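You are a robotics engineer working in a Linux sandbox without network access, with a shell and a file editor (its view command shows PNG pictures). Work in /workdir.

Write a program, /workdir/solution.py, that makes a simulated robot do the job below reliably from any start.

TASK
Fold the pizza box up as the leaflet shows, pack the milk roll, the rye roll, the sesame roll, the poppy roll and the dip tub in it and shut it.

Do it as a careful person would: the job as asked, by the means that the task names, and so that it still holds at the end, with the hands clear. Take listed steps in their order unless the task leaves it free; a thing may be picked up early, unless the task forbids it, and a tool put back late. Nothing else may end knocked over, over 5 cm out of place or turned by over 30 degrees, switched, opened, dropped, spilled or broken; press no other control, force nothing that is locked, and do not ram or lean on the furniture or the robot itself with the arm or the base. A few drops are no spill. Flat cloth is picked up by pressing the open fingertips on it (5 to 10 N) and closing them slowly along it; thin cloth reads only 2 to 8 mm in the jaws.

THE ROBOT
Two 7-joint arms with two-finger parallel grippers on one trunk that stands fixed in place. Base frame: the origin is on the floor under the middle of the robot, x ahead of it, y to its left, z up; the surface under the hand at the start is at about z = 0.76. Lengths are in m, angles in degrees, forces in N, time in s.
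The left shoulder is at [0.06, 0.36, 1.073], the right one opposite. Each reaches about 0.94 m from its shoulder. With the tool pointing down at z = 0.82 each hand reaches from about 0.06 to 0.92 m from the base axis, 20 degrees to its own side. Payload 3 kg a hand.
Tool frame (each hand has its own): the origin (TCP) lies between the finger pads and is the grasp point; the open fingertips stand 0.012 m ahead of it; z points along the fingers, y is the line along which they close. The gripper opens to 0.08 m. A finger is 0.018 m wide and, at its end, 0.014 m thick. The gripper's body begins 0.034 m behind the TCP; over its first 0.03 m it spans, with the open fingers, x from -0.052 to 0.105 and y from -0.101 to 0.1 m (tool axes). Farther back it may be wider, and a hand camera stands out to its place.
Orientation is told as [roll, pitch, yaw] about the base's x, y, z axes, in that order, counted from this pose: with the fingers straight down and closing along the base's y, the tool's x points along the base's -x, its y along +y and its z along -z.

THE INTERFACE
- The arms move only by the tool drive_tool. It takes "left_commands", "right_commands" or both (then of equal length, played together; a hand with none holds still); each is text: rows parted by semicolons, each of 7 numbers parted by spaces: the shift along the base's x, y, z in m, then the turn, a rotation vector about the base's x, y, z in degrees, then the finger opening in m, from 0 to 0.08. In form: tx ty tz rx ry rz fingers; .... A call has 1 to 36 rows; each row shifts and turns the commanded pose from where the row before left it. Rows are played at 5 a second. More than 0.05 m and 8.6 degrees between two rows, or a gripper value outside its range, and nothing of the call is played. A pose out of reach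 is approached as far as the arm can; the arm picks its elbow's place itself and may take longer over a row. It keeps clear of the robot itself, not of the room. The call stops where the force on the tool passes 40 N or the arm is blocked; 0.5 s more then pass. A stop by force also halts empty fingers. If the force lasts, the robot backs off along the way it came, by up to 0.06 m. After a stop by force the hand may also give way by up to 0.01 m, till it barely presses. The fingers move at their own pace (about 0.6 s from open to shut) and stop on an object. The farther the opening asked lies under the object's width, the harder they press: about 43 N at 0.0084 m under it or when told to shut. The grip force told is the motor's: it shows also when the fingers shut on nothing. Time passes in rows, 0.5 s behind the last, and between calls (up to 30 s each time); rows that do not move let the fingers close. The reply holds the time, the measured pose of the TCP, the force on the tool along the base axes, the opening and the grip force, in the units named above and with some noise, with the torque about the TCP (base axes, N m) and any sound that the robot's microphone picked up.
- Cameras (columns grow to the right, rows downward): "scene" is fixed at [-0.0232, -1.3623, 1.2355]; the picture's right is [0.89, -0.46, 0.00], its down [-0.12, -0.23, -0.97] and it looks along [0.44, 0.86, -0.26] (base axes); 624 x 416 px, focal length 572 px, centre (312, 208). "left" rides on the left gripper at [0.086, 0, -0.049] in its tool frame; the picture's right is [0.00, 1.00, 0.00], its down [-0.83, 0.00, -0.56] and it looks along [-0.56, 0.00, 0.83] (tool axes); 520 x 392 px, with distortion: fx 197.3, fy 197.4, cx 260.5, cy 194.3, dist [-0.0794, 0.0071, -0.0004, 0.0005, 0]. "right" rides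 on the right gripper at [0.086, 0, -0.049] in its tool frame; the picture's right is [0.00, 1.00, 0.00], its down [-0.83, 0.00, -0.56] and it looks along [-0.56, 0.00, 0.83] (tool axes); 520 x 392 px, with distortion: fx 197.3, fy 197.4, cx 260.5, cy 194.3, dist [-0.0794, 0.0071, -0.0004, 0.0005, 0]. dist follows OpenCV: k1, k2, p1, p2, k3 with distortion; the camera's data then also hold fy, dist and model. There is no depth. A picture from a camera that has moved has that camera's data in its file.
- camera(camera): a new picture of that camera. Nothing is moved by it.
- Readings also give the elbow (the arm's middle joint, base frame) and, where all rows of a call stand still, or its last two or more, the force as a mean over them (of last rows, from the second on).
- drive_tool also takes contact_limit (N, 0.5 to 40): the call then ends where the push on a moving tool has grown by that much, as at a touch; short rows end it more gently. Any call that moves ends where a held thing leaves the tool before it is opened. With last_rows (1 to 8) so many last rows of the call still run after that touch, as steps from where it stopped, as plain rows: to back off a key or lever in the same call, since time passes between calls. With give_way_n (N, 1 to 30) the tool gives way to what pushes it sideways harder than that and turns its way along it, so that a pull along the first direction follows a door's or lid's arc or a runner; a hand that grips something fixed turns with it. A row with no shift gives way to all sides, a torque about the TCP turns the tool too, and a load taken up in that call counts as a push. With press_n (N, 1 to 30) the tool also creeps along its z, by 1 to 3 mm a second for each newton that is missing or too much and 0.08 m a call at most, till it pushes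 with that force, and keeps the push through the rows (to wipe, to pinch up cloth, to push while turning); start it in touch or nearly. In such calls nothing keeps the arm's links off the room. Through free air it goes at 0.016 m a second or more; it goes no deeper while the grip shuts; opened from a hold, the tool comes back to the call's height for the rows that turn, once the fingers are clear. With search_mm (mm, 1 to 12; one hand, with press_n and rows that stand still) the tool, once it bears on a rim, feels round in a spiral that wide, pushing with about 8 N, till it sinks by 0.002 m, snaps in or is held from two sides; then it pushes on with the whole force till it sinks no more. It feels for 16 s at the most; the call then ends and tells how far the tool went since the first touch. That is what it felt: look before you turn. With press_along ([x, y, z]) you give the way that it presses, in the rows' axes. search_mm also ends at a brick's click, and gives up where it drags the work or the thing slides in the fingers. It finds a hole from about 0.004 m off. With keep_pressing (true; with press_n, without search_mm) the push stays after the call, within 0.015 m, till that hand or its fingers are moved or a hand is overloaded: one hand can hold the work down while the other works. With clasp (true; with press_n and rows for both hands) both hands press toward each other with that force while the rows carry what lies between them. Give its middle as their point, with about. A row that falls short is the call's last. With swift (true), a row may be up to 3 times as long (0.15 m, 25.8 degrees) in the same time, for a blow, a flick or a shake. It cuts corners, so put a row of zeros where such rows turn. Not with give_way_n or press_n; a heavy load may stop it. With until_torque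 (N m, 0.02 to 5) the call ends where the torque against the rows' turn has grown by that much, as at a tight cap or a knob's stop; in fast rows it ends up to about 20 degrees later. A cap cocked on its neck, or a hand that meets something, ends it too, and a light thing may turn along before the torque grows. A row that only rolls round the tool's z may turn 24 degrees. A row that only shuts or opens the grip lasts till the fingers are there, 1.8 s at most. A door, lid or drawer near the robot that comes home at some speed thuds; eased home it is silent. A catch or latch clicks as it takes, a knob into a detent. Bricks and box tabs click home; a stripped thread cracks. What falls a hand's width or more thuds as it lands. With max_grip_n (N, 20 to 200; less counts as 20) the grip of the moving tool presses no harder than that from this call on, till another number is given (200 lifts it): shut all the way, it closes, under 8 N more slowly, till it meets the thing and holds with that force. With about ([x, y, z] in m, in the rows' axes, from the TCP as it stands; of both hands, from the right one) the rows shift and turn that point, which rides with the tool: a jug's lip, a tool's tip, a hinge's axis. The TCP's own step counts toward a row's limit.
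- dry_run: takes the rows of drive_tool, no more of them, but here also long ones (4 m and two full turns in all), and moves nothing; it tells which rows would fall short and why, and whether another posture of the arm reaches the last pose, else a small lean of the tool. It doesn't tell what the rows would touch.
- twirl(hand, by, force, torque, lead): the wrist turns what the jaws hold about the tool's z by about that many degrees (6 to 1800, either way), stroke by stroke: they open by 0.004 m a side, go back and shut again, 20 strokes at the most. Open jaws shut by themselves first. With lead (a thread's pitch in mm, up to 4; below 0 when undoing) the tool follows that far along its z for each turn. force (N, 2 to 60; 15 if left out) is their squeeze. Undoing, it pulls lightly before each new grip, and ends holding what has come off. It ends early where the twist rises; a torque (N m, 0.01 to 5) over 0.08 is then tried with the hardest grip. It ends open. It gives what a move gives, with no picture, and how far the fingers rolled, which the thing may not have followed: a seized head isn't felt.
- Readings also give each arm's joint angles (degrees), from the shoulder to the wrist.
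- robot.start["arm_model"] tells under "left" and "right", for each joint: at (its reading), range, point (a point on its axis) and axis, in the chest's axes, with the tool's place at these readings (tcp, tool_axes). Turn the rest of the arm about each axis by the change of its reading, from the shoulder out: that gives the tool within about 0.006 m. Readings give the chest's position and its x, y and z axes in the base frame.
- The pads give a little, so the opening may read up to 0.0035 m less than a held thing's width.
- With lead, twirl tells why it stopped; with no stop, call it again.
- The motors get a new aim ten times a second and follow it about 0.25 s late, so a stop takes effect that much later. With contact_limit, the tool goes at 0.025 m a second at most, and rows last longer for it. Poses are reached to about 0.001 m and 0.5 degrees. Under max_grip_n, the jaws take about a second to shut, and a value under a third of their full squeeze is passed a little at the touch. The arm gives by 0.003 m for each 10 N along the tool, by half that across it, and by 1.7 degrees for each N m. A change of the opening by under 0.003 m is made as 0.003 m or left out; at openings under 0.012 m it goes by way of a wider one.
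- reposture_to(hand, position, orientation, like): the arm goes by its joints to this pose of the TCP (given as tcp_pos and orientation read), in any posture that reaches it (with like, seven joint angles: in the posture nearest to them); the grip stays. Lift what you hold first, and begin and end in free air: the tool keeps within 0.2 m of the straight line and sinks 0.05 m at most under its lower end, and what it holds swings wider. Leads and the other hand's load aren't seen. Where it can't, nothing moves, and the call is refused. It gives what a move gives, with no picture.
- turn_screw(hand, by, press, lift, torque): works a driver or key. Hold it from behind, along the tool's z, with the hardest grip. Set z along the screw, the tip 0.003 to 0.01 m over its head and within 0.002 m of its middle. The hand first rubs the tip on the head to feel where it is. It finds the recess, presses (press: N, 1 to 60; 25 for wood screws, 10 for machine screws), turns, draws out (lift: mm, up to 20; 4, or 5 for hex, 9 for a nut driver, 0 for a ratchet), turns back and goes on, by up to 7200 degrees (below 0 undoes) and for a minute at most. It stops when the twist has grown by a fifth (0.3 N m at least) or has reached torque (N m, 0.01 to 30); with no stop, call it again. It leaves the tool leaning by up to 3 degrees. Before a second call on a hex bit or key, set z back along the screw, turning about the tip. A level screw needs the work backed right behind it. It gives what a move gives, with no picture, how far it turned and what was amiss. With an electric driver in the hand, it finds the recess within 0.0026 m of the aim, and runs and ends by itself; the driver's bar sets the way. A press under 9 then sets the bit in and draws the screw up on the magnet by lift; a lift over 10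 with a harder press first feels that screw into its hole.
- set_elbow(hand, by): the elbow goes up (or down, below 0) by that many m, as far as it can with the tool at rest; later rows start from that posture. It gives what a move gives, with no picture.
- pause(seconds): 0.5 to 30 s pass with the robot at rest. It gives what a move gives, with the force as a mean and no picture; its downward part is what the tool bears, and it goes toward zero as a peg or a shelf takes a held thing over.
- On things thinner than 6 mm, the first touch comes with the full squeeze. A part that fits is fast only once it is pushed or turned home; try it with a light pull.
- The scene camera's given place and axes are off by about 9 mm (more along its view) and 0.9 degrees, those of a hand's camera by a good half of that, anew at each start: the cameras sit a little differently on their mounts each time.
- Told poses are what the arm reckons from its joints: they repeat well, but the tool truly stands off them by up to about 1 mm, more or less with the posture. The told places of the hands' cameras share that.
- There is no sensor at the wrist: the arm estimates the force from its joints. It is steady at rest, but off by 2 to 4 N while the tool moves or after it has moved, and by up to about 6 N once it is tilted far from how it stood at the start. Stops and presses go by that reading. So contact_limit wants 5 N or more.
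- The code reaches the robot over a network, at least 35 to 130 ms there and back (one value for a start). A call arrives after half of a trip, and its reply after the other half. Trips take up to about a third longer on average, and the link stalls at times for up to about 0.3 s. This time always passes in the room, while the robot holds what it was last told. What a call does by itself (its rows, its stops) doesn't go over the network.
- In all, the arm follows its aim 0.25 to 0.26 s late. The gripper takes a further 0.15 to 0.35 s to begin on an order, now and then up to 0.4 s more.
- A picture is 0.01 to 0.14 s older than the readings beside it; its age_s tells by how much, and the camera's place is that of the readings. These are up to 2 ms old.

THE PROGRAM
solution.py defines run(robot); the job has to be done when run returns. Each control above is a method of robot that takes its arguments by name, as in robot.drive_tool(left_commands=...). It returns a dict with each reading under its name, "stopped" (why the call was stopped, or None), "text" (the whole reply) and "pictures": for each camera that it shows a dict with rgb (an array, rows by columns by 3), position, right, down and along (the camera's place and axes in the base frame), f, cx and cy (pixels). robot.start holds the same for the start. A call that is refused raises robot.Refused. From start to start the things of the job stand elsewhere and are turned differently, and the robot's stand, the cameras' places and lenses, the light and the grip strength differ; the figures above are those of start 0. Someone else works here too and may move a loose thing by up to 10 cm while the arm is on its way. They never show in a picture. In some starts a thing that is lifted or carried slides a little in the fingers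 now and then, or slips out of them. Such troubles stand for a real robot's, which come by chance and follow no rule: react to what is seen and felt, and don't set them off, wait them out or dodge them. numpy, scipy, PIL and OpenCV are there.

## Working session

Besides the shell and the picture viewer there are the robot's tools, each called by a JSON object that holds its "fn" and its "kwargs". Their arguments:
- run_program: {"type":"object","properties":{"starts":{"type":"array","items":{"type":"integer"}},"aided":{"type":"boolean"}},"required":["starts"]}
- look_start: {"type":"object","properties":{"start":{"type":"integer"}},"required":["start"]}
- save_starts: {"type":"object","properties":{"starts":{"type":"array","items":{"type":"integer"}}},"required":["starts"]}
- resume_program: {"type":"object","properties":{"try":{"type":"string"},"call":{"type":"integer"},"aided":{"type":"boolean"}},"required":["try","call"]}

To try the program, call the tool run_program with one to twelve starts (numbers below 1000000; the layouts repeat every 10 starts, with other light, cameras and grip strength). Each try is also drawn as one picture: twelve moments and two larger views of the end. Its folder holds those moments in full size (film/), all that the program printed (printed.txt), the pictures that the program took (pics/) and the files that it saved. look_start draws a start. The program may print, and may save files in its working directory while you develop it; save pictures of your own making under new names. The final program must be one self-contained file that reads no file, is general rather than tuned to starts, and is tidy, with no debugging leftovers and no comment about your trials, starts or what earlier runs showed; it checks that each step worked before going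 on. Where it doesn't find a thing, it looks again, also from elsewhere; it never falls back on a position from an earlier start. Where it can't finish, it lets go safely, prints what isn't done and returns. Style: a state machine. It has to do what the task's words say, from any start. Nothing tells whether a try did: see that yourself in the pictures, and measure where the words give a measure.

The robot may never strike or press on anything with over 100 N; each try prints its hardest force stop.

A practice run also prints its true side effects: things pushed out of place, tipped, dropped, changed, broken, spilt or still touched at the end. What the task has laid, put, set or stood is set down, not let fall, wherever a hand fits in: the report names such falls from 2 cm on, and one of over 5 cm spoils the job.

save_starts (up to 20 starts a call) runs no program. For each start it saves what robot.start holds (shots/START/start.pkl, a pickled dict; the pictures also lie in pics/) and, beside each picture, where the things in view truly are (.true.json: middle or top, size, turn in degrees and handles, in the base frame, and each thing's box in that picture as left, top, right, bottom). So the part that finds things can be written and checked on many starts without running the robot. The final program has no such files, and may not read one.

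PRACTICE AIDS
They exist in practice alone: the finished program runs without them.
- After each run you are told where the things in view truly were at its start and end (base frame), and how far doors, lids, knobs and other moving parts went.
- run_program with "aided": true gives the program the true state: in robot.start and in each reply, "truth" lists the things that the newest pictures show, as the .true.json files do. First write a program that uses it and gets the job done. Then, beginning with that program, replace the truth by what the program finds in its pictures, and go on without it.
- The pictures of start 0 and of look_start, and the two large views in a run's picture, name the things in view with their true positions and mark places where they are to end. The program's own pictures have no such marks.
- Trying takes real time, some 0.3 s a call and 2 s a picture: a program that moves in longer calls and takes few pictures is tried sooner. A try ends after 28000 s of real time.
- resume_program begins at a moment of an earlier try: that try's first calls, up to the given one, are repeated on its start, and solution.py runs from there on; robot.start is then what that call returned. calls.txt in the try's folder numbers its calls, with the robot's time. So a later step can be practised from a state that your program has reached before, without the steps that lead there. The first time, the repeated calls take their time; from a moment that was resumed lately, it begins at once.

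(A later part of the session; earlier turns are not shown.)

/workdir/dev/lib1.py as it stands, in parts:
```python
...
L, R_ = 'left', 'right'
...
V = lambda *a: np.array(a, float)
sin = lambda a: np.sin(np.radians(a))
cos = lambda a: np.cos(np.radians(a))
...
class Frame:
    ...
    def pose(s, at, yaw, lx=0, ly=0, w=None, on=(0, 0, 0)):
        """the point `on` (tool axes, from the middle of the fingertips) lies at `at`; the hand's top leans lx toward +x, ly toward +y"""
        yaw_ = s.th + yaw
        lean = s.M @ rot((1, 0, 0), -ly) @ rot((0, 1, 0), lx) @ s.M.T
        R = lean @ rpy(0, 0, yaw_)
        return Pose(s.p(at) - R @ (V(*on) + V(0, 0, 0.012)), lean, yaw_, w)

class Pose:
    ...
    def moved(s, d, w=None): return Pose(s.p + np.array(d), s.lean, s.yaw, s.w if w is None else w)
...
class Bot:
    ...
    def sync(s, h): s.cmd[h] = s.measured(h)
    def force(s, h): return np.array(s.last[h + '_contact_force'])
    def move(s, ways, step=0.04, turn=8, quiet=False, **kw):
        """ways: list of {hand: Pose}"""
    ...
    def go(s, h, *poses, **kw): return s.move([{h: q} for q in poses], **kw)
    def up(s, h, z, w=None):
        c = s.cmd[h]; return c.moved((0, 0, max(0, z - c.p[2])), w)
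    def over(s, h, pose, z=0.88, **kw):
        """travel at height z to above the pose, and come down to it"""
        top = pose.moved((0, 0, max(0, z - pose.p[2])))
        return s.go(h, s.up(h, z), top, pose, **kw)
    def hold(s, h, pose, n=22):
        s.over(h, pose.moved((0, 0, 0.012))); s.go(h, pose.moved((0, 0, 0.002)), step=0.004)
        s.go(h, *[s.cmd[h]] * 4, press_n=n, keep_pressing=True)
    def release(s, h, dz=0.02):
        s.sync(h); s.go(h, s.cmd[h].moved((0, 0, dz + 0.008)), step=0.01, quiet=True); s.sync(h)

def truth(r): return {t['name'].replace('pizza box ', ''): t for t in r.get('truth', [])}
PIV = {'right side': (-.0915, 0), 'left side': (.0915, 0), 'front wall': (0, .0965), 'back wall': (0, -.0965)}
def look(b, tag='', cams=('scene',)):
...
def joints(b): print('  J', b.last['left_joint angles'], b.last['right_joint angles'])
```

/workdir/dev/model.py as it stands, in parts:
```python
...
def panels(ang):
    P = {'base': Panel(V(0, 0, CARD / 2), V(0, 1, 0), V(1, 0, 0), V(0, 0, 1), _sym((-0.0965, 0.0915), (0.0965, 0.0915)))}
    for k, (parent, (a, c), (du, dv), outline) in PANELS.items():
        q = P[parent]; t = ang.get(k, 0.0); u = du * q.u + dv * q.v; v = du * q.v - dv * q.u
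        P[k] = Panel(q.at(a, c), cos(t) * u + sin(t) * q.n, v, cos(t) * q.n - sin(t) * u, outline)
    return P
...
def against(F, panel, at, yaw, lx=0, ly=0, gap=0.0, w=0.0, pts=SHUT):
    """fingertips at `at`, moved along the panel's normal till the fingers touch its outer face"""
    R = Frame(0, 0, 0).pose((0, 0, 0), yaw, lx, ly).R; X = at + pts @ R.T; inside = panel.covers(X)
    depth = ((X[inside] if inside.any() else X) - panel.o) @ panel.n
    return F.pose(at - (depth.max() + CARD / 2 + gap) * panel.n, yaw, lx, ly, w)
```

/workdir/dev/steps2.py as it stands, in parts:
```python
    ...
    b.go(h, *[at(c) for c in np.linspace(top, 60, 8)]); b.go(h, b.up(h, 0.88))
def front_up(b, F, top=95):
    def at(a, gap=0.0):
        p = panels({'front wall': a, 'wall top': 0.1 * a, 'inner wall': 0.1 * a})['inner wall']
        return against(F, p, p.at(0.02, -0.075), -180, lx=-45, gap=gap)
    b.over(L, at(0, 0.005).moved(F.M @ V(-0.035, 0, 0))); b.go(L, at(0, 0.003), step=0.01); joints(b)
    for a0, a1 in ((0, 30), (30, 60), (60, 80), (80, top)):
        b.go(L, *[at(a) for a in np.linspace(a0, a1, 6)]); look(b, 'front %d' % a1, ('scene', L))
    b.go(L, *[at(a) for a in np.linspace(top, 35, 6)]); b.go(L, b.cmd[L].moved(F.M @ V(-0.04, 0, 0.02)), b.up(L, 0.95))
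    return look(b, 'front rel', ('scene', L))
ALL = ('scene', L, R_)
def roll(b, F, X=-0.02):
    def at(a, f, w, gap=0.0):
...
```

{"fn": "resume_program", "kwargs": {"try": "022_start7", "call": 91, "aided": true}}

```text
start 7: the program ran to its end; ended at 190 s after 60 calls; force stops 2, the hardest at 40 N; side effects: roll box is still touched; roll box lid is still touched; picture: runs/023_start7/film.png
truly, at the start (base frame, m): pizza box middle [0.586, -0.151, 0.761], turned -171.0 degrees; milk roll middle [0.487, 0.222, 0.782], turned -90.0 degrees; pizza box inside top [0.586, -0.153, 0.763], turned -171.0 degrees; rye roll middle [0.487, 0.138, 0.781], turned -65.0 degrees; sesame roll middle [0.573, 0.222, 0.781], turned -40.0 degrees; poppy roll middle [0.573, 0.138, 0.781], turned -15.0 degrees; dip tub middle [0.667, 0.129, 0.773], turned -85.0 degrees; pizza box right side middle [0.47, -0.171, 0.761], turned to 0.0 degrees (shut 90.0, open 0.0); pizza box right back ear middle [0.49, -0.291, 0.761], turned to 0.0 degrees (shut 90.0, open 0.0); pizza box back wall middle [0.606, -0.273, 0.761], turned to -0.0 degrees (shut 90.0, open 0.0); bread board middle [0.53, 0.18, 0.764], turned -90.0 degrees; pizza box right front ear middle [0.45, -0.05, 0.761], turned to -0.0 degrees (shut 90.0, open 0.0); pizza box front wall middle [0.566, -0.03, 0.761], turned to -0.0 degrees (shut 90.0, open 0.0); pizza box left side middle [0.703, -0.132, 0.761], turned to 0.0 degrees (shut 90.0, open 0.0); pizza box wall top middle [0.561, 0.0, 0.761], turned to -0.0 degrees (shut 90.0, open 0.0); pizza box left back ear middle [0.723, -0.253, 0.761], turned to 0.0 degrees (shut 90.0, open 0.0)
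truly, at the end (base frame, m): pizza box middle [0.47, -0.16, 0.762], turned 178.0 degrees; milk roll middle [0.487, 0.222, 0.782], turned -90.0 degrees; pizza box inside top [0.47, -0.162, 0.763], turned 178.0 degrees; rye roll middle [0.487, 0.138, 0.781], turned -65.0 degrees; sesame roll middle [0.573, 0.222, 0.781], turned -40.0 degrees; poppy roll middle [0.573, 0.138, 0.781], turned -15.0 degrees; dip tub middle [0.667, 0.129, 0.773], turned -85.0 degrees; pizza box back wall middle [0.466, -0.284, 0.762], turned to 0.4 degrees (shut 90.0, open 0.0); pizza box left back ear middle [0.548, -0.266, 0.798], turned to 69.8 degrees (shut 90.0, open 0.0); pizza box right back ear middle [0.385, -0.261, 0.798], turned to 70.3 degrees (shut 90.0, open 0.0); pizza box inner wall middle [0.473, -0.068, 0.825], turned to 1.5 degrees (shut 90.0, open 0.0); pizza box wall top middle [0.474, -0.042, 0.811], turned to 88.4 degrees (shut 90.0, open 0.0); pizza box lid middle [0.462, -0.401, 0.762], turned to -0.2 degrees (shut 90.0, open 0.0); pizza box right front ear middle [0.392, -0.07, 0.8], turned to 101.3 degrees (shut 90.0, open 0.0); pizza box front wall middle [0.474, -0.051, 0.786], turned to 61.7 degrees (shut 90.0, open 0.0); pizza box left side middle [0.575, -0.164, 0.785], turned to 59.3 degrees (shut 90.0, open 0.0)
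truly, parts that move: pizza box right side turns from 90 (shut) to 0 (open) degrees: 0 at the start, 0 to 134.7 on the way, 59.2 at the end; pizza box right back ear turns from 90 (shut) to 0 (open) degrees: 0 at the start, -3 to 137.2 on the way, 70.3 at the end; pizza box back wall turns from 90 (shut) to 0 (open) degrees: -0 at the start, -0 to 22.2 on the way, 0.4 at the end; pizza box right front ear turns from 90 (shut) to 0 (open) degrees: -0 at the start, -0.9 to 172 on the way, 101.3 at the end; pizza box front wall turns from 90 (shut) to 0 (open) degrees: -0 at the start, -0 to 109 on the way, 61.7 at the end; pizza box left side turns from 90 (shut) to 0 (open) degrees: 0 at the start, -0.1 to 135.6 on the way, 59.3 at the end; pizza box wall top turns from 90 (shut) to 0 (open) degrees: -0 at the start, -0.1 to 151.9 on the way, 88.4 at the end; pizza box left back ear turns from 90 (shut) to 0 (open) degrees: 0 at the start, -2.3 to 137.3 on the way, 69.8 at the end
start t156 (0.4683, -0.1554, -1.8) tilt 0 lbe=70 rbe=71 ls=64 rs=65 rfe=72 FL [0 0 0] FR [ 2  0 21]
STOPPED stopped in row 2 (right hand): the force on the tool passed its limit at 40 N (the readings are from after the stop); the commande
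up t166 (0.4686, -0.1557, -2.0) tilt 2 bw=2 iw=3 wt=4 lbe=70 rbe=71 fw=91 rfe=93 lfe=93 ls=63 FL [0 3 2] FR [-1 -1  2]
f15 t168 (0.4686, -0.1564, -2.1) tilt 2 bw=2 iw=7 wt=9 lbe=70 fw=98 rbe=71 rfe=109 lfe=108 ls=63 FL [0 4 1] FR [-1 -1  2]
f30 t170 (0.4696, -0.1624, -2.1) tilt 0 wt=20 iw=12 fw=103 lbe=70 rbe=71 rfe=126 lfe=125 ls=61 rs=62 FL [0 4 4] FR [-1 -1  1]
f45 t172 (0.4696, -0.1622, -2.0) tilt 0 wt=48 iw=14 fw=103 lbe=70 rfe=137 rbe=71 lfe=137 rs=61 ls=60 FL [-1 -3 10] FR [-2  0  0]
f60 t174 (0.4694, -0.1596, -2.1) tilt 0 wt=88 fw=108 iw=9 lbe=70 rfe=163 rbe=71 rs=61 lfe=163 ls=61 FL [ 1 -4  9] FR [-2  1  0]
f60 tight t176 (0.4696, -0.1556, -2.1) tilt 0 wt=90 fw=108 iw=7 lbe=70 rfe=163 rbe=70 rs=61 lfe=163 ls=61 FL [-2  8  8] FR [-1 -5  1]
f70 w0.0355 t178 (0.4696, -0.1546, -2.1) tilt 0 wt=111 fw=109 iw=7 lbe=70 rfe=172 rbe=70 rs=61 lfe=172 ls=61 FL [-1  0 14] FR [-2 -5  0]
OFF left 12 [39.5, 31.1, 8.0, 120.0, -7.3, 28.2, -129.2] [-2.2 -3.5 21. ] []
f80 w0.0263 t179 (0.4696, -0.1504, -2.1) tilt 0 wt=123 fw=107 iw=3 rfe=171 lbe=70 rbe=70 rs=60 lfe=171 ls=60 FL [-2 -4 21] FR [-2  0  1]
STOPPED stopped in row 5 (left hand): the force on the tool passed its limit at 40 N (the readings are from after the stop); the commanded
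f86 w0.0174 t181 (0.4704, -0.1598, -2.0) tilt 0 wt=142 fw=90 iw=4 lbe=70 rfe=166 rbe=70 rs=59 lfe=166 ls=60 FL [0 3 6] FR [-1  0  1]
OFF left 17 [38.8, 30.7, 8.2, 120.7, -7.9, 27.6, -129.3] [-6.2 -3.  36. ] []
f90 w0.0170 t184 (0.4704, -0.1596, -2.1) tilt 0 wt=151 fw=88 iw=-4 lbe=70 rfe=165 rbe=70 lfe=165 rs=59 ls=60 FL [-6 -3 36] FR [-2  2  0]
OFF left 17 [38.7, 30.7, 8.2, 120.8, -7.8, 27.5, -129.4] [-6.2 -2.3 35.9] []
shut w0.0170 t186 (0.4704, -0.1596, -2.1) tilt 0 wt=152 fw=88 iw=-4 lbe=70 rfe=165 rbe=70 lfe=165 rs=59 ls=60 FL [-6 -2 36] FR [-2  2  0]
OFF left 18 [37.9, 30.4, 9.0, 121.5, -7.5, 26.2, -129.8] [-1.   0.   1.8] []
open t188 (0.4704, -0.1614, -2.1) tilt 0 iw=3 wt=131 fw=75 rfe=156 lbe=70 rbe=70 lfe=156 rs=59 ls=59 FL [-1  0  2] FR [-1  1  1]
away t190 (0.4698, -0.1602, -1.9) tilt 0 lbe=70 rbe=70 wt=88 rfe=101 fw=62 ls=59 rs=59 lfe=101 FL [-1  0  0] FR [-1  1  0]
```

```bash
cd /workdir; grep -n "" runs/022_start7/calls.txt | sed -n 28,40p | tr '\n' ';'; sed -n 92,102p runs/023_start7/calls.txt | tr '\n' ';'; cat > dev/r2.py <<'E'

def run(robot):
    b = Bot(robot)
    F = look(b, 'start')
    b.release(L); b.go(L, b.up(L, 0.9), F.pose((-0.1, 0.2, 0.14), 0, w=0.08))
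    F = look(b, 'free')
    def at(a):
        p = panels({'left side': a})['left side']
        return against(F, p, p.at(0.04, 0.04), 180, lx=np.interp(a, (135, 170), (15, 0)))
    for a in (145, 150, 155, 160, 165, 170, 175, 180):
        ok = b.go(R_, at(a), step=0.003); look(b, str(a))
        if not ok or abs(b.force(R_)[2]) > 30: break
    b.go(R_, *[at(c) for c in np.linspace(a, 60, 14)]); look(b, 'rel')
    robot.pause(seconds=20); look(b, 'rel')
E
cat dev/lib1.py dev/model.py dev/steps2.py dev/r2.py > solution.py
```

```text
28:28 54.0 s drive_tool;29:29 54.0 s camera;30:30 60.0 s drive_tool;31:31 61.2 s drive_tool;32:32 62.6 s drive_tool;33:33 63.8 s drive_tool;34:34 69.1 s drive_tool;35:35 69.1 s camera;36:36 71.3 s drive_tool;37:37 72.3 s drive_tool;38:38 72.4 s camera;39:39 73.6 s drive_tool;40:40 75.8 s drive_tool;92 155.9 s camera;93 156.0 s camera;94 156.1 s camera;95 157.3 s drive_tool;96 159.4 s drive_tool;97 160.6 s drive_tool;98 161.6 s drive_tool;99 164.2 s drive_tool;100 166.4 s drive_tool;101 166.5 s camera;102 166.6 s camera;
```

{"fn": "resume_program", "kwargs": {"try": "022_start7", "call": 34, "aided": true}}

```text
start 7: the program ran to its end; ended at 107 s after 24 calls; force stops 0; side effects: none; picture: runs/024_start7/film.png
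truly, at the start (base frame, m): pizza box middle [0.586, -0.151, 0.761], turned -171.0 degrees; milk roll middle [0.487, 0.222, 0.782], turned -90.0 degrees; pizza box inside top [0.586, -0.153, 0.763], turned -171.0 degrees; rye roll middle [0.487, 0.138, 0.781], turned -65.0 degrees; sesame roll middle [0.573, 0.222, 0.781], turned -40.0 degrees; poppy roll middle [0.573, 0.138, 0.781], turned -15.0 degrees; dip tub middle [0.667, 0.129, 0.773], turned -85.0 degrees; pizza box right side middle [0.47, -0.171, 0.761], turned to 0.0 degrees (shut 90.0, open 0.0); pizza box right back ear middle [0.49, -0.291, 0.761], turned to 0.0 degrees (shut 90.0, open 0.0); pizza box back wall middle [0.606, -0.273, 0.761], turned to -0.0 degrees (shut 90.0, open 0.0); bread board middle [0.53, 0.18, 0.764], turned -90.0 degrees; pizza box right front ear middle [0.45, -0.05, 0.761], turned to -0.0 degrees (shut 90.0, open 0.0); pizza box front wall middle [0.566, -0.03, 0.761], turned to -0.0 degrees (shut 90.0, open 0.0); pizza box left side middle [0.703, -0.132, 0.761], turned to 0.0 degrees (shut 90.0, open 0.0); pizza box wall top middle [0.561, 0.0, 0.761], turned to -0.0 degrees (shut 90.0, open 0.0); pizza box left back ear middle [0.723, -0.253, 0.761], turned to 0.0 degrees (shut 90.0, open 0.0)
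truly, at the end (base frame, m): pizza box middle [0.419, -0.141, 0.762], turned 179.0 degrees; milk roll middle [0.487, 0.222, 0.782], turned -90.0 degrees; pizza box inside top [0.419, -0.143, 0.763], turned 179.0 degrees; rye roll middle [0.487, 0.138, 0.781], turned -65.0 degrees; sesame roll middle [0.573, 0.222, 0.781], turned -40.0 degrees; poppy roll middle [0.573, 0.138, 0.781], turned -15.0 degrees; dip tub middle [0.667, 0.129, 0.773], turned -85.0 degrees; pizza box left side middle [0.516, -0.143, 0.788], turned to 77.2 degrees (shut 90.0, open 0.0); pizza box left back ear middle [0.516, -0.265, 0.787], turned to -1.4 degrees (shut 90.0, open 0.0); pizza box front wall middle [0.42, -0.018, 0.762], turned to -0.1 degrees (shut 90.0, open 0.0); pizza box right side middle [0.318, -0.14, 0.786], turned to 68.3 degrees (shut 90.0, open 0.0); pizza box left front ear middle [0.518, -0.02, 0.787], turned to -1.2 degrees (shut 90.0, open 0.0); pizza box wall top middle [0.421, 0.012, 0.762], turned to -0.0 degrees (shut 90.0, open 0.0); pizza box right front ear middle [0.319, -0.018, 0.786], turned to -0.8 degrees (shut 90.0, open 0.0); pizza box back wall middle [0.417, -0.265, 0.762], turned to 1.9 degrees (shut 90.0, open 0.0); pizza box inner wall middle [0.421, 0.041, 0.762], turned to -0.0 degrees (shut 90.0, open 0.0)
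truly, parts that move: pizza box right side turns from 90 (shut) to 0 (open) degrees: 0 at the start, 0 to 134.7 on the way, 68.3 at the end; pizza box right back ear turns from 90 (shut) to 0 (open) degrees: 0 at the start, -3 to 0 on the way, -1.4 at the end; pizza box back wall turns from 90 (shut) to 0 (open) degrees: -0 at the start, -0 to 22.2 on the way, 1.9 at the end; pizza box right front ear turns from 90 (shut) to 0 (open) degrees: -0 at the start, -0.9 to -0 on the way, -0.8 at the end; pizza box front wall turns from 90 (shut) to 0 (open) degrees: -0 at the start, -0.1 to 0.2 on the way, -0.1 at the end; pizza box left side turns from 90 (shut) to 0 (open) degrees: 0 at the start, -0.1 to 136.1 on the way, 77.2 at the end; pizza box wall top turns from 90 (shut) to 0 (open) degrees: -0 at the start, -0 to -0 on the way, -0 at the end; pizza box left back ear turns from 90 (shut) to 0 (open) degrees: 0 at the start, -2.6 to 1.3 on the way, -1.4 at the end
start t69 (0.4646, -0.1552, -0.9) tilt 0 ls=136 lbe=-2 rs=69 lfe=-2 FL [-5  5 23] FR [4 0 5]
OFF left 179 [45.6, 26.5, 6.3, 116.3, -5.0, 37.5, 54.6] [-0.1 -0.6  0.4] ['left hand out of reach, approached as far as the arm can: row 2 (row 2: the arm would meet the other arm; short by 0.007 m and 0.0 degrees)']
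free t71 (0.4634, -0.1554, -0.9) tilt 0 ls=136 lbe=-3 rs=69 lfe=-3 FL [ 0 -1  0] FR [2 0 4]
145 t74 (0.4432, -0.1432, 1.1) tilt 0 ls=130 lbe=-2 bw=2 rs=68 FL [0 0 1] FR [ 1 -3  3]
150 t76 (0.4430, -0.1432, 1.1) tilt 0 ls=130 lbe=-2 bw=2 rs=68 FL [0 0 1] FR [ 1 -3  3]
155 t77 (0.4428, -0.1432, 1.1) tilt 0 ls=130 lbe=-2 bw=2 rs=68 FL [0 0 1] FR [ 1 -2  3]
OFF right 11 [-53.6, 67.2, 72.1, 124.7, -68.9, 67.9, -118.9] [ 1.2 -2.3  3.3] []
160 t78 (0.4428, -0.1432, 1.1) tilt 0 ls=130 lbe=-2 bw=2 rs=68 FL [0 0 1] FR [ 1 -2  3]
OFF right 15 [-53.6, 67.2, 72.1, 124.7, -68.9, 67.9, -118.9] [ 1.3 -2.1  3.2] []
165 t79 (0.4428, -0.1432, 1.1) tilt 0 ls=130 lbe=-2 bw=2 rs=68 FL [0 0 1] FR [ 1 -2  3]
OFF right 19 [-53.6, 67.2, 72.1, 124.7, -68.8, 67.9, -118.9] [ 1.2 -2.1  3.3] []
170 t80 (0.4428, -0.1432, 1.1) tilt 0 ls=130 lbe=-2 bw=2 rs=68 FL [0 0 1] FR [ 1 -2  3]
OFF right 20 [-57.0, 79.8, 77.4, 124.1, -78.0, 78.4, -116.0] [1.8 0.5 6. ] []
175 t82 (0.4404, -0.1434, 1.3) tilt 0 ls=131 lbe=-2 bw=2 rs=68 FL [0 0 1] FR [2 0 6]
OFF right 23 [-56.9, 79.8, 77.2, 124.1, -78.1, 78.3, -116.0] [ 1.6 -1.   6. ] []
180 t82 (0.4404, -0.1434, 1.3) tilt 0 ls=133 lbe=-2 bw=2 rs=68 FL [0 0 1] FR [ 2 -1  6]
OFF right 19 [-43.1, 82.0, 78.3, 97.0, -62.5, 93.5, -128.4] [-2.2  0.3  0.4] []
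rel t86 (0.4188, -0.1414, -0.9) tilt 0 ls=77 rs=68 bw=2 FL [0 0 1] FR [-2  0  0]
rel t86 (0.4188, -0.1414, -0.9) tilt 0 ls=77 rs=68 bw=2 FL [0 0 1] FR [-2  0  0]
```

```bash
cd /workdir; cat > dev/r2.py <<'E'

def run(robot):
    b = Bot(robot)
    F = look(b, 'start')
    b.ang['left side'] = 69
    def at(a):
        p = panels({'left side': a})['left side']
        return against(F, p, p.at(0.04, 0.05), 180, lx=np.interp(a, (135, 170), (15, 0)))
    b.release(L); b.go(L, b.up(L, 0.87)); b.hold(L, F.pose((-0.02, 0.125, 0.003), 0, w=0.08))
    F = look(b, 'held')
    b.go(R_, at(55).moved((0, 0, 0.05)), at(55))
    for a, wait in ((110, 0), (110, 10), (110, 30), (110, 60), (145, 0), (160, 0), (175, 0), (175, 10)):
        ok = b.go(R_, *[at(c) for c in np.linspace(55, a, 16)]); look(b, 'at %d' % a)
        if not ok: break
        for k in range(0, wait, 30): b.last = robot.pause(seconds=min(30, wait))
        if wait: look(b, 'waited %d' % wait)
        b.go(R_, *[at(c) for c in np.linspace(a, 55, 12)]); look(b, 'rel')
    b.last = robot.pause(seconds=30); look(b, 'rel')
E
cat dev/lib1.py dev/model.py dev/steps2.py dev/r2.py > solution.py
```

```text
(no output)
```

{"fn": "resume_program", "kwargs": {"try": "022_start7", "call": 37, "aided": true}}

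```text
start 7: the program ran to its end; ended at 260 s after 43 calls; force stops 1, the hardest at 40 N; side effects: roll box is still touched; roll box inner is still touched; roll box left side is still touched; picture: runs/025_start7/film.png
truly, at the start (base frame, m): pizza box middle [0.586, -0.151, 0.761], turned -171.0 degrees; milk roll middle [0.487, 0.222, 0.782], turned -90.0 degrees; pizza box inside top [0.586, -0.153, 0.763], turned -171.0 degrees; rye roll middle [0.487, 0.138, 0.781], turned -65.0 degrees; sesame roll middle [0.573, 0.222, 0.781], turned -40.0 degrees; poppy roll middle [0.573, 0.138, 0.781], turned -15.0 degrees; dip tub middle [0.667, 0.129, 0.773], turned -85.0 degrees; pizza box right side middle [0.47, -0.171, 0.761], turned to 0.0 degrees (shut 90.0, open 0.0); pizza box right back ear middle [0.49, -0.291, 0.761], turned to 0.0 degrees (shut 90.0, open 0.0); pizza box back wall middle [0.606, -0.273, 0.761], turned to -0.0 degrees (shut 90.0, open 0.0); bread board middle [0.53, 0.18, 0.764], turned -90.0 degrees; pizza box right front ear middle [0.45, -0.05, 0.761], turned to -0.0 degrees (shut 90.0, open 0.0); pizza box front wall middle [0.566, -0.03, 0.761], turned to -0.0 degrees (shut 90.0, open 0.0); pizza box left side middle [0.703, -0.132, 0.761], turned to 0.0 degrees (shut 90.0, open 0.0); pizza box wall top middle [0.561, 0.0, 0.761], turned to -0.0 degrees (shut 90.0, open 0.0); pizza box left back ear middle [0.723, -0.253, 0.761], turned to 0.0 degrees (shut 90.0, open 0.0)
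truly, at the end (base frame, m): pizza box middle [0.463, -0.157, 0.761], turned 178.0 degrees; pizza box inside top [0.463, -0.158, 0.763], turned 178.0 degrees; sesame roll middle [0.573, 0.222, 0.781], turned -40.0 degrees; poppy roll middle [0.573, 0.138, 0.781], turned -15.0 degrees; dip tub middle [0.667, 0.129, 0.773], turned -85.0 degrees; pizza box front wall middle [0.467, -0.033, 0.762], turned to 0.0 degrees (shut 90.0, open 0.0); pizza box wall top middle [0.468, -0.004, 0.762], turned to -0.2 degrees (shut 90.0, open 0.0); pizza box left side middle [0.531, -0.159, 0.773], turned to 155.4 degrees (shut 90.0, open 0.0); pizza box left back ear middle [0.538, -0.266, 0.796], turned to -61.1 degrees (shut 90.0, open 0.0); pizza box inner wall middle [0.469, 0.026, 0.761], turned to 0.2 degrees (shut 90.0, open 0.0); pizza box right front ear middle [0.366, -0.031, 0.786], turned to -0.7 degrees (shut 90.0, open 0.0); pizza box left front ear middle [0.545, -0.052, 0.796], turned to -61.5 degrees (shut 90.0, open 0.0); pizza box back wall middle [0.46, -0.28, 0.762], turned to 2.0 degrees (shut 90.0, open 0.0); pizza box right side middle [0.362, -0.154, 0.786], turned to 68.6 degrees (shut 90.0, open 0.0); pizza box right back ear middle [0.358, -0.276, 0.786], turned to -1.2 degrees (shut 90.0, open 0.0); pizza box lid middle [0.456, -0.398, 0.763], turned to -2.0 degrees (shut 90.0, open 0.0)
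truly, parts that move: pizza box right side turns from 90 (shut) to 0 (open) degrees: 0 at the start, 0 to 68.7 on the way, 68.6 at the end; pizza box right back ear turns from 90 (shut) to 0 (open) degrees: 0 at the start, -1.4 to 0 on the way, -1.2 at the end; pizza box back wall turns from 90 (shut) to 0 (open) degrees: -0 at the start, -0 to 2 on the way, 2 at the end; pizza box right front ear turns from 90 (shut) to 0 (open) degrees: -0 at the start, -0.8 to -0 on the way, -0.7 at the end; pizza box front wall turns from 90 (shut) to 0 (open) degrees: -0 at the start, -0 to -0 on the way, 0 at the end; pizza box left side turns from 90 (shut) to 0 (open) degrees: 0 at the start, 0 to 155.9 on the way, 155.4 at the end; pizza box wall top turns from 90 (shut) to 0 (open) degrees: -0 at the start, -0.2 to -0 on the way, -0.2 at the end; pizza box left back ear turns from 90 (shut) to 0 (open) degrees: 0 at the start, -61.1 to 0 on the way, -61.1 at the end
start t72 (0.4654, -0.1554, -0.9) tilt 0 rs=69 ls=69 FL [-4  4 22] FR [-2 -1 -1]
held t79 (0.4654, -0.1556, -0.9) tilt 0 ls=69 rs=69 FL [-6  6 23] FR [-1  0 -1]
at 110 t84 (0.4654, -0.1556, -0.9) tilt 0 ls=109 rs=69 FL [-6  6 22] FR [ 3 -1  0]
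rel t87 (0.4654, -0.1556, -0.9) tilt 0 ls=69 rs=69 FL [-6  6 22] FR [-1  1  1]
at 110 t91 (0.4654, -0.1556, -0.9) tilt 0 ls=109 rs=69 FL [-6  6 22] FR [3 0 1]
waited 10 t102 (0.4654, -0.1560, -1.0) tilt 0 ls=109 rs=69 FL [-6  5 22] FR [2 0 1]
rel t105 (0.4654, -0.1560, -1.0) tilt 0 ls=69 rs=69 FL [-6  5 22] FR [-1  1  1]
at 110 t109 (0.4654, -0.1560, -1.0) tilt 0 ls=109 rs=69 FL [-5  5 22] FR [3 0 0]
waited 30 t140 (0.4652, -0.1562, -1.1) tilt 0 ls=108 rs=69 FL [-6  4 22] FR [2 0 0]
rel t143 (0.4652, -0.1562, -1.1) tilt 0 ls=69 rs=69 FL [-6  4 22] FR [-3  1  0]
at 110 t147 (0.4652, -0.1562, -1.1) tilt 0 ls=109 rs=69 FL [-5  4 22] FR [3 0 0]
waited 60 t208 (0.4652, -0.1568, -1.1) tilt 0 ls=109 rs=69 FL [-5  3 21] FR [3 0 0]
rel t211 (0.4652, -0.1568, -1.1) tilt 0 ls=69 rs=69 FL [-5  3 22] FR [-3 -1  0]
at 145 t215 (0.4646, -0.1566, -1.3) tilt 0 ls=139 lbe=-8 lfe=-8 rs=69 FL [-4  2 20] FR [ 8 -2  4]
rel t218 (0.4646, -0.1566, -1.3) tilt 0 ls=75 rs=69 FL [-5  3 22] FR [-1  0 -1]
OFF right 10 [-26.1, 29.6, 39.8, 133.8, -34.9, 31.9, -137.3] [ 7.7 -3.6 16.8] []
at 160 t222 (0.4644, -0.1566, -1.7) tilt 0 ls=147 lbe=-28 lfe=-28 rs=69 FL [-4  2 21] FR [ 8 -4 17]
rel t225 (0.4642, -0.1568, -1.9) tilt 0 ls=81 lbe=-14 lfe=-14 rs=69 FL [-5  2 21] FR [-2  0  0]
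STOPPED stopped in row 16 (right hand): the force on the tool passed its limit at 40 N (the readings are from after the stop); the command
at 175 t229 (0.4636, -0.1568, -1.8) tilt 0 ls=156 lbe=-60 lfe=-60 bw=2 rs=69 FL [-2 -1  3] FR [ 0 -1  5]
rel t260 (0.4632, -0.1568, -1.9) tilt 0 ls=155 lbe=-61 lfe=-62 bw=2 rs=69 FL [-1 -1  2] FR [-1 -1  8]
```

```bash
cd /workdir
python3 - <<'E'
s=open('dev/lib1.py').read()
i=s.index("    def hold("); j=s.index("def truth(")
s=s[:i]+'''    def press(s, h, n, way=(0, 0, -1), k=3500.0, limit=0.03):
        """push on along `way` till the force is about n; the push stays"""
        way = np.array(way, float); gone = 0.0
        for _ in range(8):
            f = -s.force(h) @ way
            if f > n - 2 or gone >= limit: break
            d = min((n - f) / k, 0.005); gone += d
            if not s.go(h, s.cmd[h].moved(way * d), step=0.003, quiet=True): break
        return -s.force(h) @ way
    def hold(s, h, pose, n=24):
        s.over(h, pose.moved((0, 0, 0.012))); s.go(h, pose.moved((0, 0, -0.003)), step=0.004, quiet=True); s.press(h, n, limit=0.012)
    def release(s, h, dz=0.02):
        s.go(h, s.cmd[h].moved((0, 0, dz + 0.008)), step=0.01, quiet=True); s.sync(h)

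'''+s[j:]
open('dev/lib1.py','w').write(s)
E
cat > dev/steps1.py <<'E'

HX, WALL = 0.0915, 0.053
ALL = ('scene', L, R_)
def under(F, y, hinge_x, length, a, lean=45, up=0.014):
    """left finger, leaning toward the robot, under a panel that rises from hinge_x toward -x"""
    d = V(-cos(a), 0, sin(a)); n = V(-sin(a), 0, -cos(a))
    edge = V(hinge_x, y, 0.0015) + length * d + 0.0015 * n
    at = edge - up * (V(-sin(lean), 0, cos(lean)) if a < 90 - lean else d)
    return F.pose(at, -180, lx=-lean, w=0.0, on=(0.009, 0, 0))
def place(b, F, edge):
    W = Frame(edge + 0.052, F.o[1], 0)
    b.move([{L: Frame(0.42, 0.12, 0).pose((0, 0, 0.25), -180, w=0.0), R_: F.pose((0.165, -0.075, 0.2), 180, w=0.08)}])
    b.go(R_, F.pose((0.165, -0.075, 0.01), 180)); b.go(R_, F.pose((0.165, -0.075, 0.001), 180), step=0.003)
    b.go(R_, F.pose((0.1535, -0.075, 0.001), 180), W.pose((0.1535, -0.075, 0.001), 180), step=0.006)
    b.go(R_, W.pose((0.16, -0.075, 0.002), 180), W.pose((0.16, -0.075, 0.03), 180), step=0.01)
    return look(b, 'placed')
def tilt(b, F):
    b.hold(R_, F.pose((HX + 0.028, -0.035, 0.003), 180, lx=8, w=0.08))
    u = lambda a: under(F, 0.06, HX, 2 * HX + WALL, a)
    b.over(L, u(0).moved(F.M @ V(-0.025, 0, 0))); b.go(L, u(0).moved(F.M @ V(-0.004, 0, 0)), step=0.01)
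    b.go(L, *[u(a) for a in np.linspace(0, 62, 16)]); look(b, 'tilted')
    b.go(L, *[u(a) for a in np.linspace(62, 30, 6)])
    b.release(R_); b.go(R_, b.cmd[R_].moved(F.M @ V(0.02, 0, 0.05)))
    b.go(L, *[u(a) for a in np.linspace(30, 0, 12)], u(0).moved(F.M @ V(-0.005, 0, 0)))
    return look(b, 'down')
def side(b, F, h, name, a0, n=29):
    s = -1 if h == L else 1
    def at(a, gap=0.0):
        p = panels({name: a})[name]
        lean = np.interp(a, (90, 140), (45, 25)) if h == L else 20
        return against(F, p, p.at(np.interp(a, (90, 140), (0.04, 0.047)), 0.06), s * 180, lx=s * lean, gap=gap)
    b.go(h, at(a0, 0.003).moved(F.M @ V(s * 0.015, 0, 0)), at(a0, 0.003), step=0.02)
    b.go(h, *[at(a) for a in np.linspace(a0, 146, 26)])
    b.press(h, n, F.M @ V(-s * sin(20), 0, -cos(20))); look(b, name + ' pressed'); joints(b)
    b.go(h, *[at(a) for a in np.linspace(146, 68, 10)], quiet=True); b.go(h, b.up(h, 0.88))
def sides(b, F):
    b.hold(R_, F.pose((0.005, -0.1, 0.003), 180, w=0.08))
    side(b, F, L, 'right side', 0)
    b.go(L, F.pose((-0.1, 0.17, 0.14), -180, w=0.08))
    b.release(R_); b.go(R_, b.up(R_, 0.88), F.pose((0.175, -0.06, 0.11), 180, lx=20, w=0.0))
    F = look(b, 'near done')
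    b.hold(L, F.pose((-0.005, 0.1, 0.003), 0, w=0.08))
    side(b, F, R_, 'left side', b.ang['left side'])
    return look(b, 'far done')
def ear(b, F, h, s, e, yaw1, top=160):
    """yaw1: the hand's yaw when the ear lies flat on the side"""
    name = ('right' if s < 0 else 'left') + ' side'; a = b.ang[name]
    C = V(s * (HX + 0.035 * cos(a)), e * 0.093, 0.022); xi, eta = V(-s, 0, 0), V(0, e, 0)
    def at(c, gap=0.0, open_=0.0):
        r = np.interp(c, (0, 120), (0.038, 0.045)); k = -cos(c / 2) * xi + sin(c / 2) * eta
        w = 2 * (r * cos(c / 2) + 0.0015 * sin(c / 2)); t = r * sin(c / 2) - 0.0015 * cos(c / 2)
        return F.pose(C - k * (t - 0.009 - gap), yaw1 - s * e * (90 - c / 2), w=min(0.08, w + open_))
    b.over(h, at(-30, 0.012))
    b.go(h, *[at(c) for c in np.linspace(-30, top, 26)], at(top), at(top)); look(b, 'ear over', ('scene', h))
    b.go(h, *[at(c, 0, 0.008) for c in np.linspace(top, 80, 8)], at(75, 0.005, 0.02), at(75, 0.005, 0.02)); b.go(h, b.up(h, 0.88)); look(b, 'ear rel', ('scene', h))
def ears(b, F):
    ear(b, F, R_, 1, -1, 90); ear(b, F, R_, -1, -1, 90)
    b.release(L); b.go(L, b.up(L, 0.88), F.pose((-0.05, 0.17, 0.12), -90, w=0.0))
    F = look(b, 'back ears')
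    b.hold(R_, F.pose((0, -0.112, 0.003), 180, w=0.08))
    ear(b, F, L, 1, 1, -90); ear(b, F, L, -1, 1, -90)
    return look(b, 'front ears', ALL)
E
python3 - <<'E'
s=open('/workdir/dev/steps2.py').read()
s=s[s.index("def front_up"):].replace("ALL = ('scene', L, R_)\n","")
open('/workdir/dev/steps2.py','w').write("\n"+s)
E
cat > dev/r1.py <<'E'

def run(robot):
    b = Bot(robot)
    F = look(b, 'start')
    F = place(b, F, 0.40)
    F = tilt(b, F)
    F = sides(b, F)
    F = ears(b, F)
E
cat dev/lib1.py dev/model.py dev/steps1.py dev/steps2.py dev/r1.py > solution.py; python3 - <<'E'
exec(open('/workdir/solution.py').read())
for n in ('right side','left side'):
    p=panels({})[n]; print(n,p.at(0.04,0.06))
E
```

```text
right side [-0.1315  0.06    0.0015]
left side [ 0.1315 -0.06    0.0015]
```

{"fn": "run_program", "kwargs": {"starts": [7], "aided": true}}

```text
start 7: the program ran to its end; ended at 158 s after 96 calls; force stops 3, the hardest at 40 N; side effects: roll box is still touched; roll box lid is still touched; picture: runs/026_start7/film.png
truly, at the start (base frame, m): pizza box middle [0.586, -0.151, 0.761], turned -171.0 degrees; milk roll middle [0.487, 0.222, 0.782], turned -90.0 degrees; pizza box inside top [0.586, -0.153, 0.763], turned -171.0 degrees; rye roll middle [0.487, 0.138, 0.781], turned -65.0 degrees; sesame roll middle [0.573, 0.222, 0.781], turned -40.0 degrees; poppy roll middle [0.573, 0.138, 0.781], turned -15.0 degrees; dip tub middle [0.667, 0.129, 0.773], turned -85.0 degrees; pizza box right side middle [0.47, -0.171, 0.761], turned to 0.0 degrees (shut 90.0, open 0.0); pizza box right back ear middle [0.49, -0.291, 0.761], turned to 0.0 degrees (shut 90.0, open 0.0); pizza box back wall middle [0.606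, -0.273, 0.761], turned to -0.0 degrees (shut 90.0, open 0.0); bread board middle [0.53, 0.18, 0.764], turned -90.0 degrees; pizza box right front ear middle [0.45, -0.05, 0.761], turned to -0.0 degrees (shut 90.0, open 0.0); pizza box front wall middle [0.566, -0.03, 0.761], turned to -0.0 degrees (shut 90.0, open 0.0); pizza box left side middle [0.703, -0.132, 0.761], turned to 0.0 degrees (shut 90.0, open 0.0); pizza box wall top middle [0.561, 0.0, 0.761], turned to -0.0 degrees (shut 90.0, open 0.0); pizza box left back ear middle [0.723, -0.253, 0.761], turned to 0.0 degrees (shut 90.0, open 0.0)
truly, at the end (base frame, m): pizza box middle [0.517, -0.139, 0.761], turned -172.0 degrees; milk roll middle [0.487, 0.222, 0.782], turned -90.0 degrees; pizza box inside top [0.517, -0.141, 0.763], turned -172.0 degrees; rye roll middle [0.487, 0.138, 0.781], turned -65.0 degrees; poppy roll middle [0.573, 0.138, 0.781], turned -15.0 degrees; dip tub middle [0.667, 0.129, 0.773], turned -85.0 degrees; pizza box back wall middle [0.534, -0.261, 0.761], turned to 0.0 degrees (shut 90.0, open 0.0); pizza box right back ear middle [0.432, -0.273, 0.788], turned to -21.8 degrees (shut 90.0, open 0.0); pizza box left back ear middle [0.649, -0.244, 0.771], turned to 0.3 degrees (shut 90.0, open 0.0); pizza box lid middle [0.551, -0.378, 0.761], turned to 0.0 degrees (shut 90.0, open 0.0); pizza box right side middle [0.425, -0.153, 0.788], turned to 88.4 degrees (shut 90.0, open 0.0); pizza box left side middle [0.632, -0.122, 0.77], turned to 19.7 degrees (shut 90.0, open 0.0); pizza box left lid wing middle [0.659, -0.366, 0.762], turned to 1.3 degrees (shut 90.0, open 0.0); pizza box right lid wing middle [0.445, -0.397, 0.762], turned to 0.1 degrees (shut 90.0, open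 0.0); pizza box right front ear middle [0.395, -0.036, 0.788], turned to -25.7 degrees (shut 90.0, open 0.0); pizza box front wall middle [0.499, -0.017, 0.762], turned to -0.0 degrees (shut 90.0, open 0.0)
truly, parts that move: pizza box right side turns from 90 (shut) to 0 (open) degrees: 0 at the start, 0 to 155.1 on the way, 88.4 at the end; pizza box right back ear turns from 90 (shut) to 0 (open) degrees: 0 at the start, -59.2 to 0 on the way, -21.8 at the end; pizza box back wall turns from 90 (shut) to 0 (open) degrees: -0 at the start, -0 to 22.6 on the way, 0 at the end; pizza box right front ear turns from 90 (shut) to 0 (open) degrees: -0 at the start, -52.7 to -0 on the way, -25.7 at the end; pizza box front wall turns from 90 (shut) to 0 (open) degrees: -0 at the start, -0 to 0.2 on the way, -0 at the end; pizza box left side turns from 90 (shut) to 0 (open) degrees: 0 at the start, -0.1 to 51.3 on the way, 19.7 at the end; pizza box wall top turns from 90 (shut) to 0 (open) degrees: -0 at the start, -0 to 0.2 on the way, 0.1 at the end; pizza box left back ear turns from 90 (shut) to 0 (open) degrees: 0 at the start, 0 to 1.3 on the way, 0.3 at the end
n t38 (0.4612, -0.1550, 0.8) tilt 0 ls=24 bw=4 FL [ 1 -2  1] FR [-1  1 -2]
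right side pressed t56 (0.4656, -0.1543, -0.2) tilt 0 rfe=-53 rs=155 rbe=-59 FL [-6  4 27] FR [-1  1 20]
  J [30.0, 33.6, 23.6, 121.8, -76.5, 32.8, -62.2] [1.5, 19.9, 9.4, 149.4, -16.8, 11.2, -153.1]
near done t65 (0.4644, -0.1548, -0.1) tilt 0 rfe=-26 ls=24 rs=88 FL [-2 -2  1] FR [-3 -1 -1]
STOPPED stopped in row 8 (right hand): the force on the tool passed its limit at 40 N (the readings are from after the stop); the commande
STOPPED stopped in row 4 (right hand): the force on the tool passed its limit at 40 N (the readings are from after the stop); the commande
left side pressed t83 (0.4646, -0.1554, -0.2) tilt 0 ls=24 rfe=-26 rs=88 FL [ 0 -1  2] FR [-2 -2 30]
  J [39.8, 34.0, 5.7, 119.7, -7.1, 26.5, 50.6] [-0.9, 40.6, 15.5, 105.6, -7.4, 53.0, -162.0]
STOPPED stopped in row 2 (right hand): the force on the tool passed its limit at 40 N (the readings are from after the stop); the commande
far done t85 (0.4592, -0.1542, -1.9) tilt 0 rfe=-26 ls=24 rs=88 bw=2 FL [ 0 -1  0] FR [-2  0 -2]
ear over t93 (0.4554, -0.1542, -2.8) tilt 0 ls=21 rfe=-26 rs=88 bw=3 FL [-1  0  1] FR [-2 -1  0]
ear rel t98 (0.4554, -0.1542, -2.8) tilt 0 rfe=-26 rs=88 ls=21 bw=3 FL [-1  0  0] FR [-2  0 -1]
ear over t110 (0.5116, -0.1366, 6.8) tilt 0 rfe=-26 rbe=-22 rs=88 bw=3 ls=21 FL [-1 -1  1] FR [ 1 -1 -1]
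ear rel t114 (0.5152, -0.1396, 8.2) tilt 0 rfe=-26 rs=88 rbe=-22 ls=21 bw=3 FL [0 0 0] FR [ 0  0 -2]
back ears t119 (0.5151, -0.1397, 8.2) tilt 0 rbe=-22 rfe=-26 rs=88 bw=3 FL [-1  0 -1] FR [-1  0  0]
ear over t137 (0.5162, -0.1394, 8.2) tilt 0 ls=20 rbe=-22 rs=88 FL [-2 -1  1] FR [-7 -2 24]
ear rel t142 (0.5162, -0.1394, 8.2) tilt 0 rbe=-22 ls=20 rs=88 FL [0 1 0] FR [-5 -1 22]
OFF left 101 [46.2, 19.3, 2.6, 123.9, -1.6, 36.7, 38.2] [0.2 0.2 0.4] ['left hand out of reach, approached as far as the arm can: row 17 (row 17: the arm would meet the other arm; short by 0.005 m and 3.0 degrees)']
OFF left 101 [31.9, 26.1, 16.0, 113.8, -10.8, 41.6, -52.0] [0.7 2.  1.6] []
ear over t152 (0.5166, -0.1394, 8.2) tilt 0 rbe=-22 rs=88 rfe=-26 ls=20 FL [1 2 2] FR [-5 -1 23]
OFF left 101 [36.4, 22.3, 9.2, 119.2, -5.5, 38.8, -14.9] [ 1.2 -0.6  1.1] []
OFF left 101 [35.2, 13.9, 10.6, 117.1, -3.3, 49.3, -16.5] [-0.7 -0.7 -0.2] []
ear rel t157 (0.5168, -0.1394, 8.2) tilt 0 rbe=-22 rs=88 ls=20 rfe=-26 FL [-1 -1  0] FR [-5 -1 23]
front ears t157 (0.5168, -0.1394, 8.2) tilt 0 rbe=-22 rs=88 ls=20 rfe=-26 FL [-1 -1  0] FR [-5 -1 23]
```

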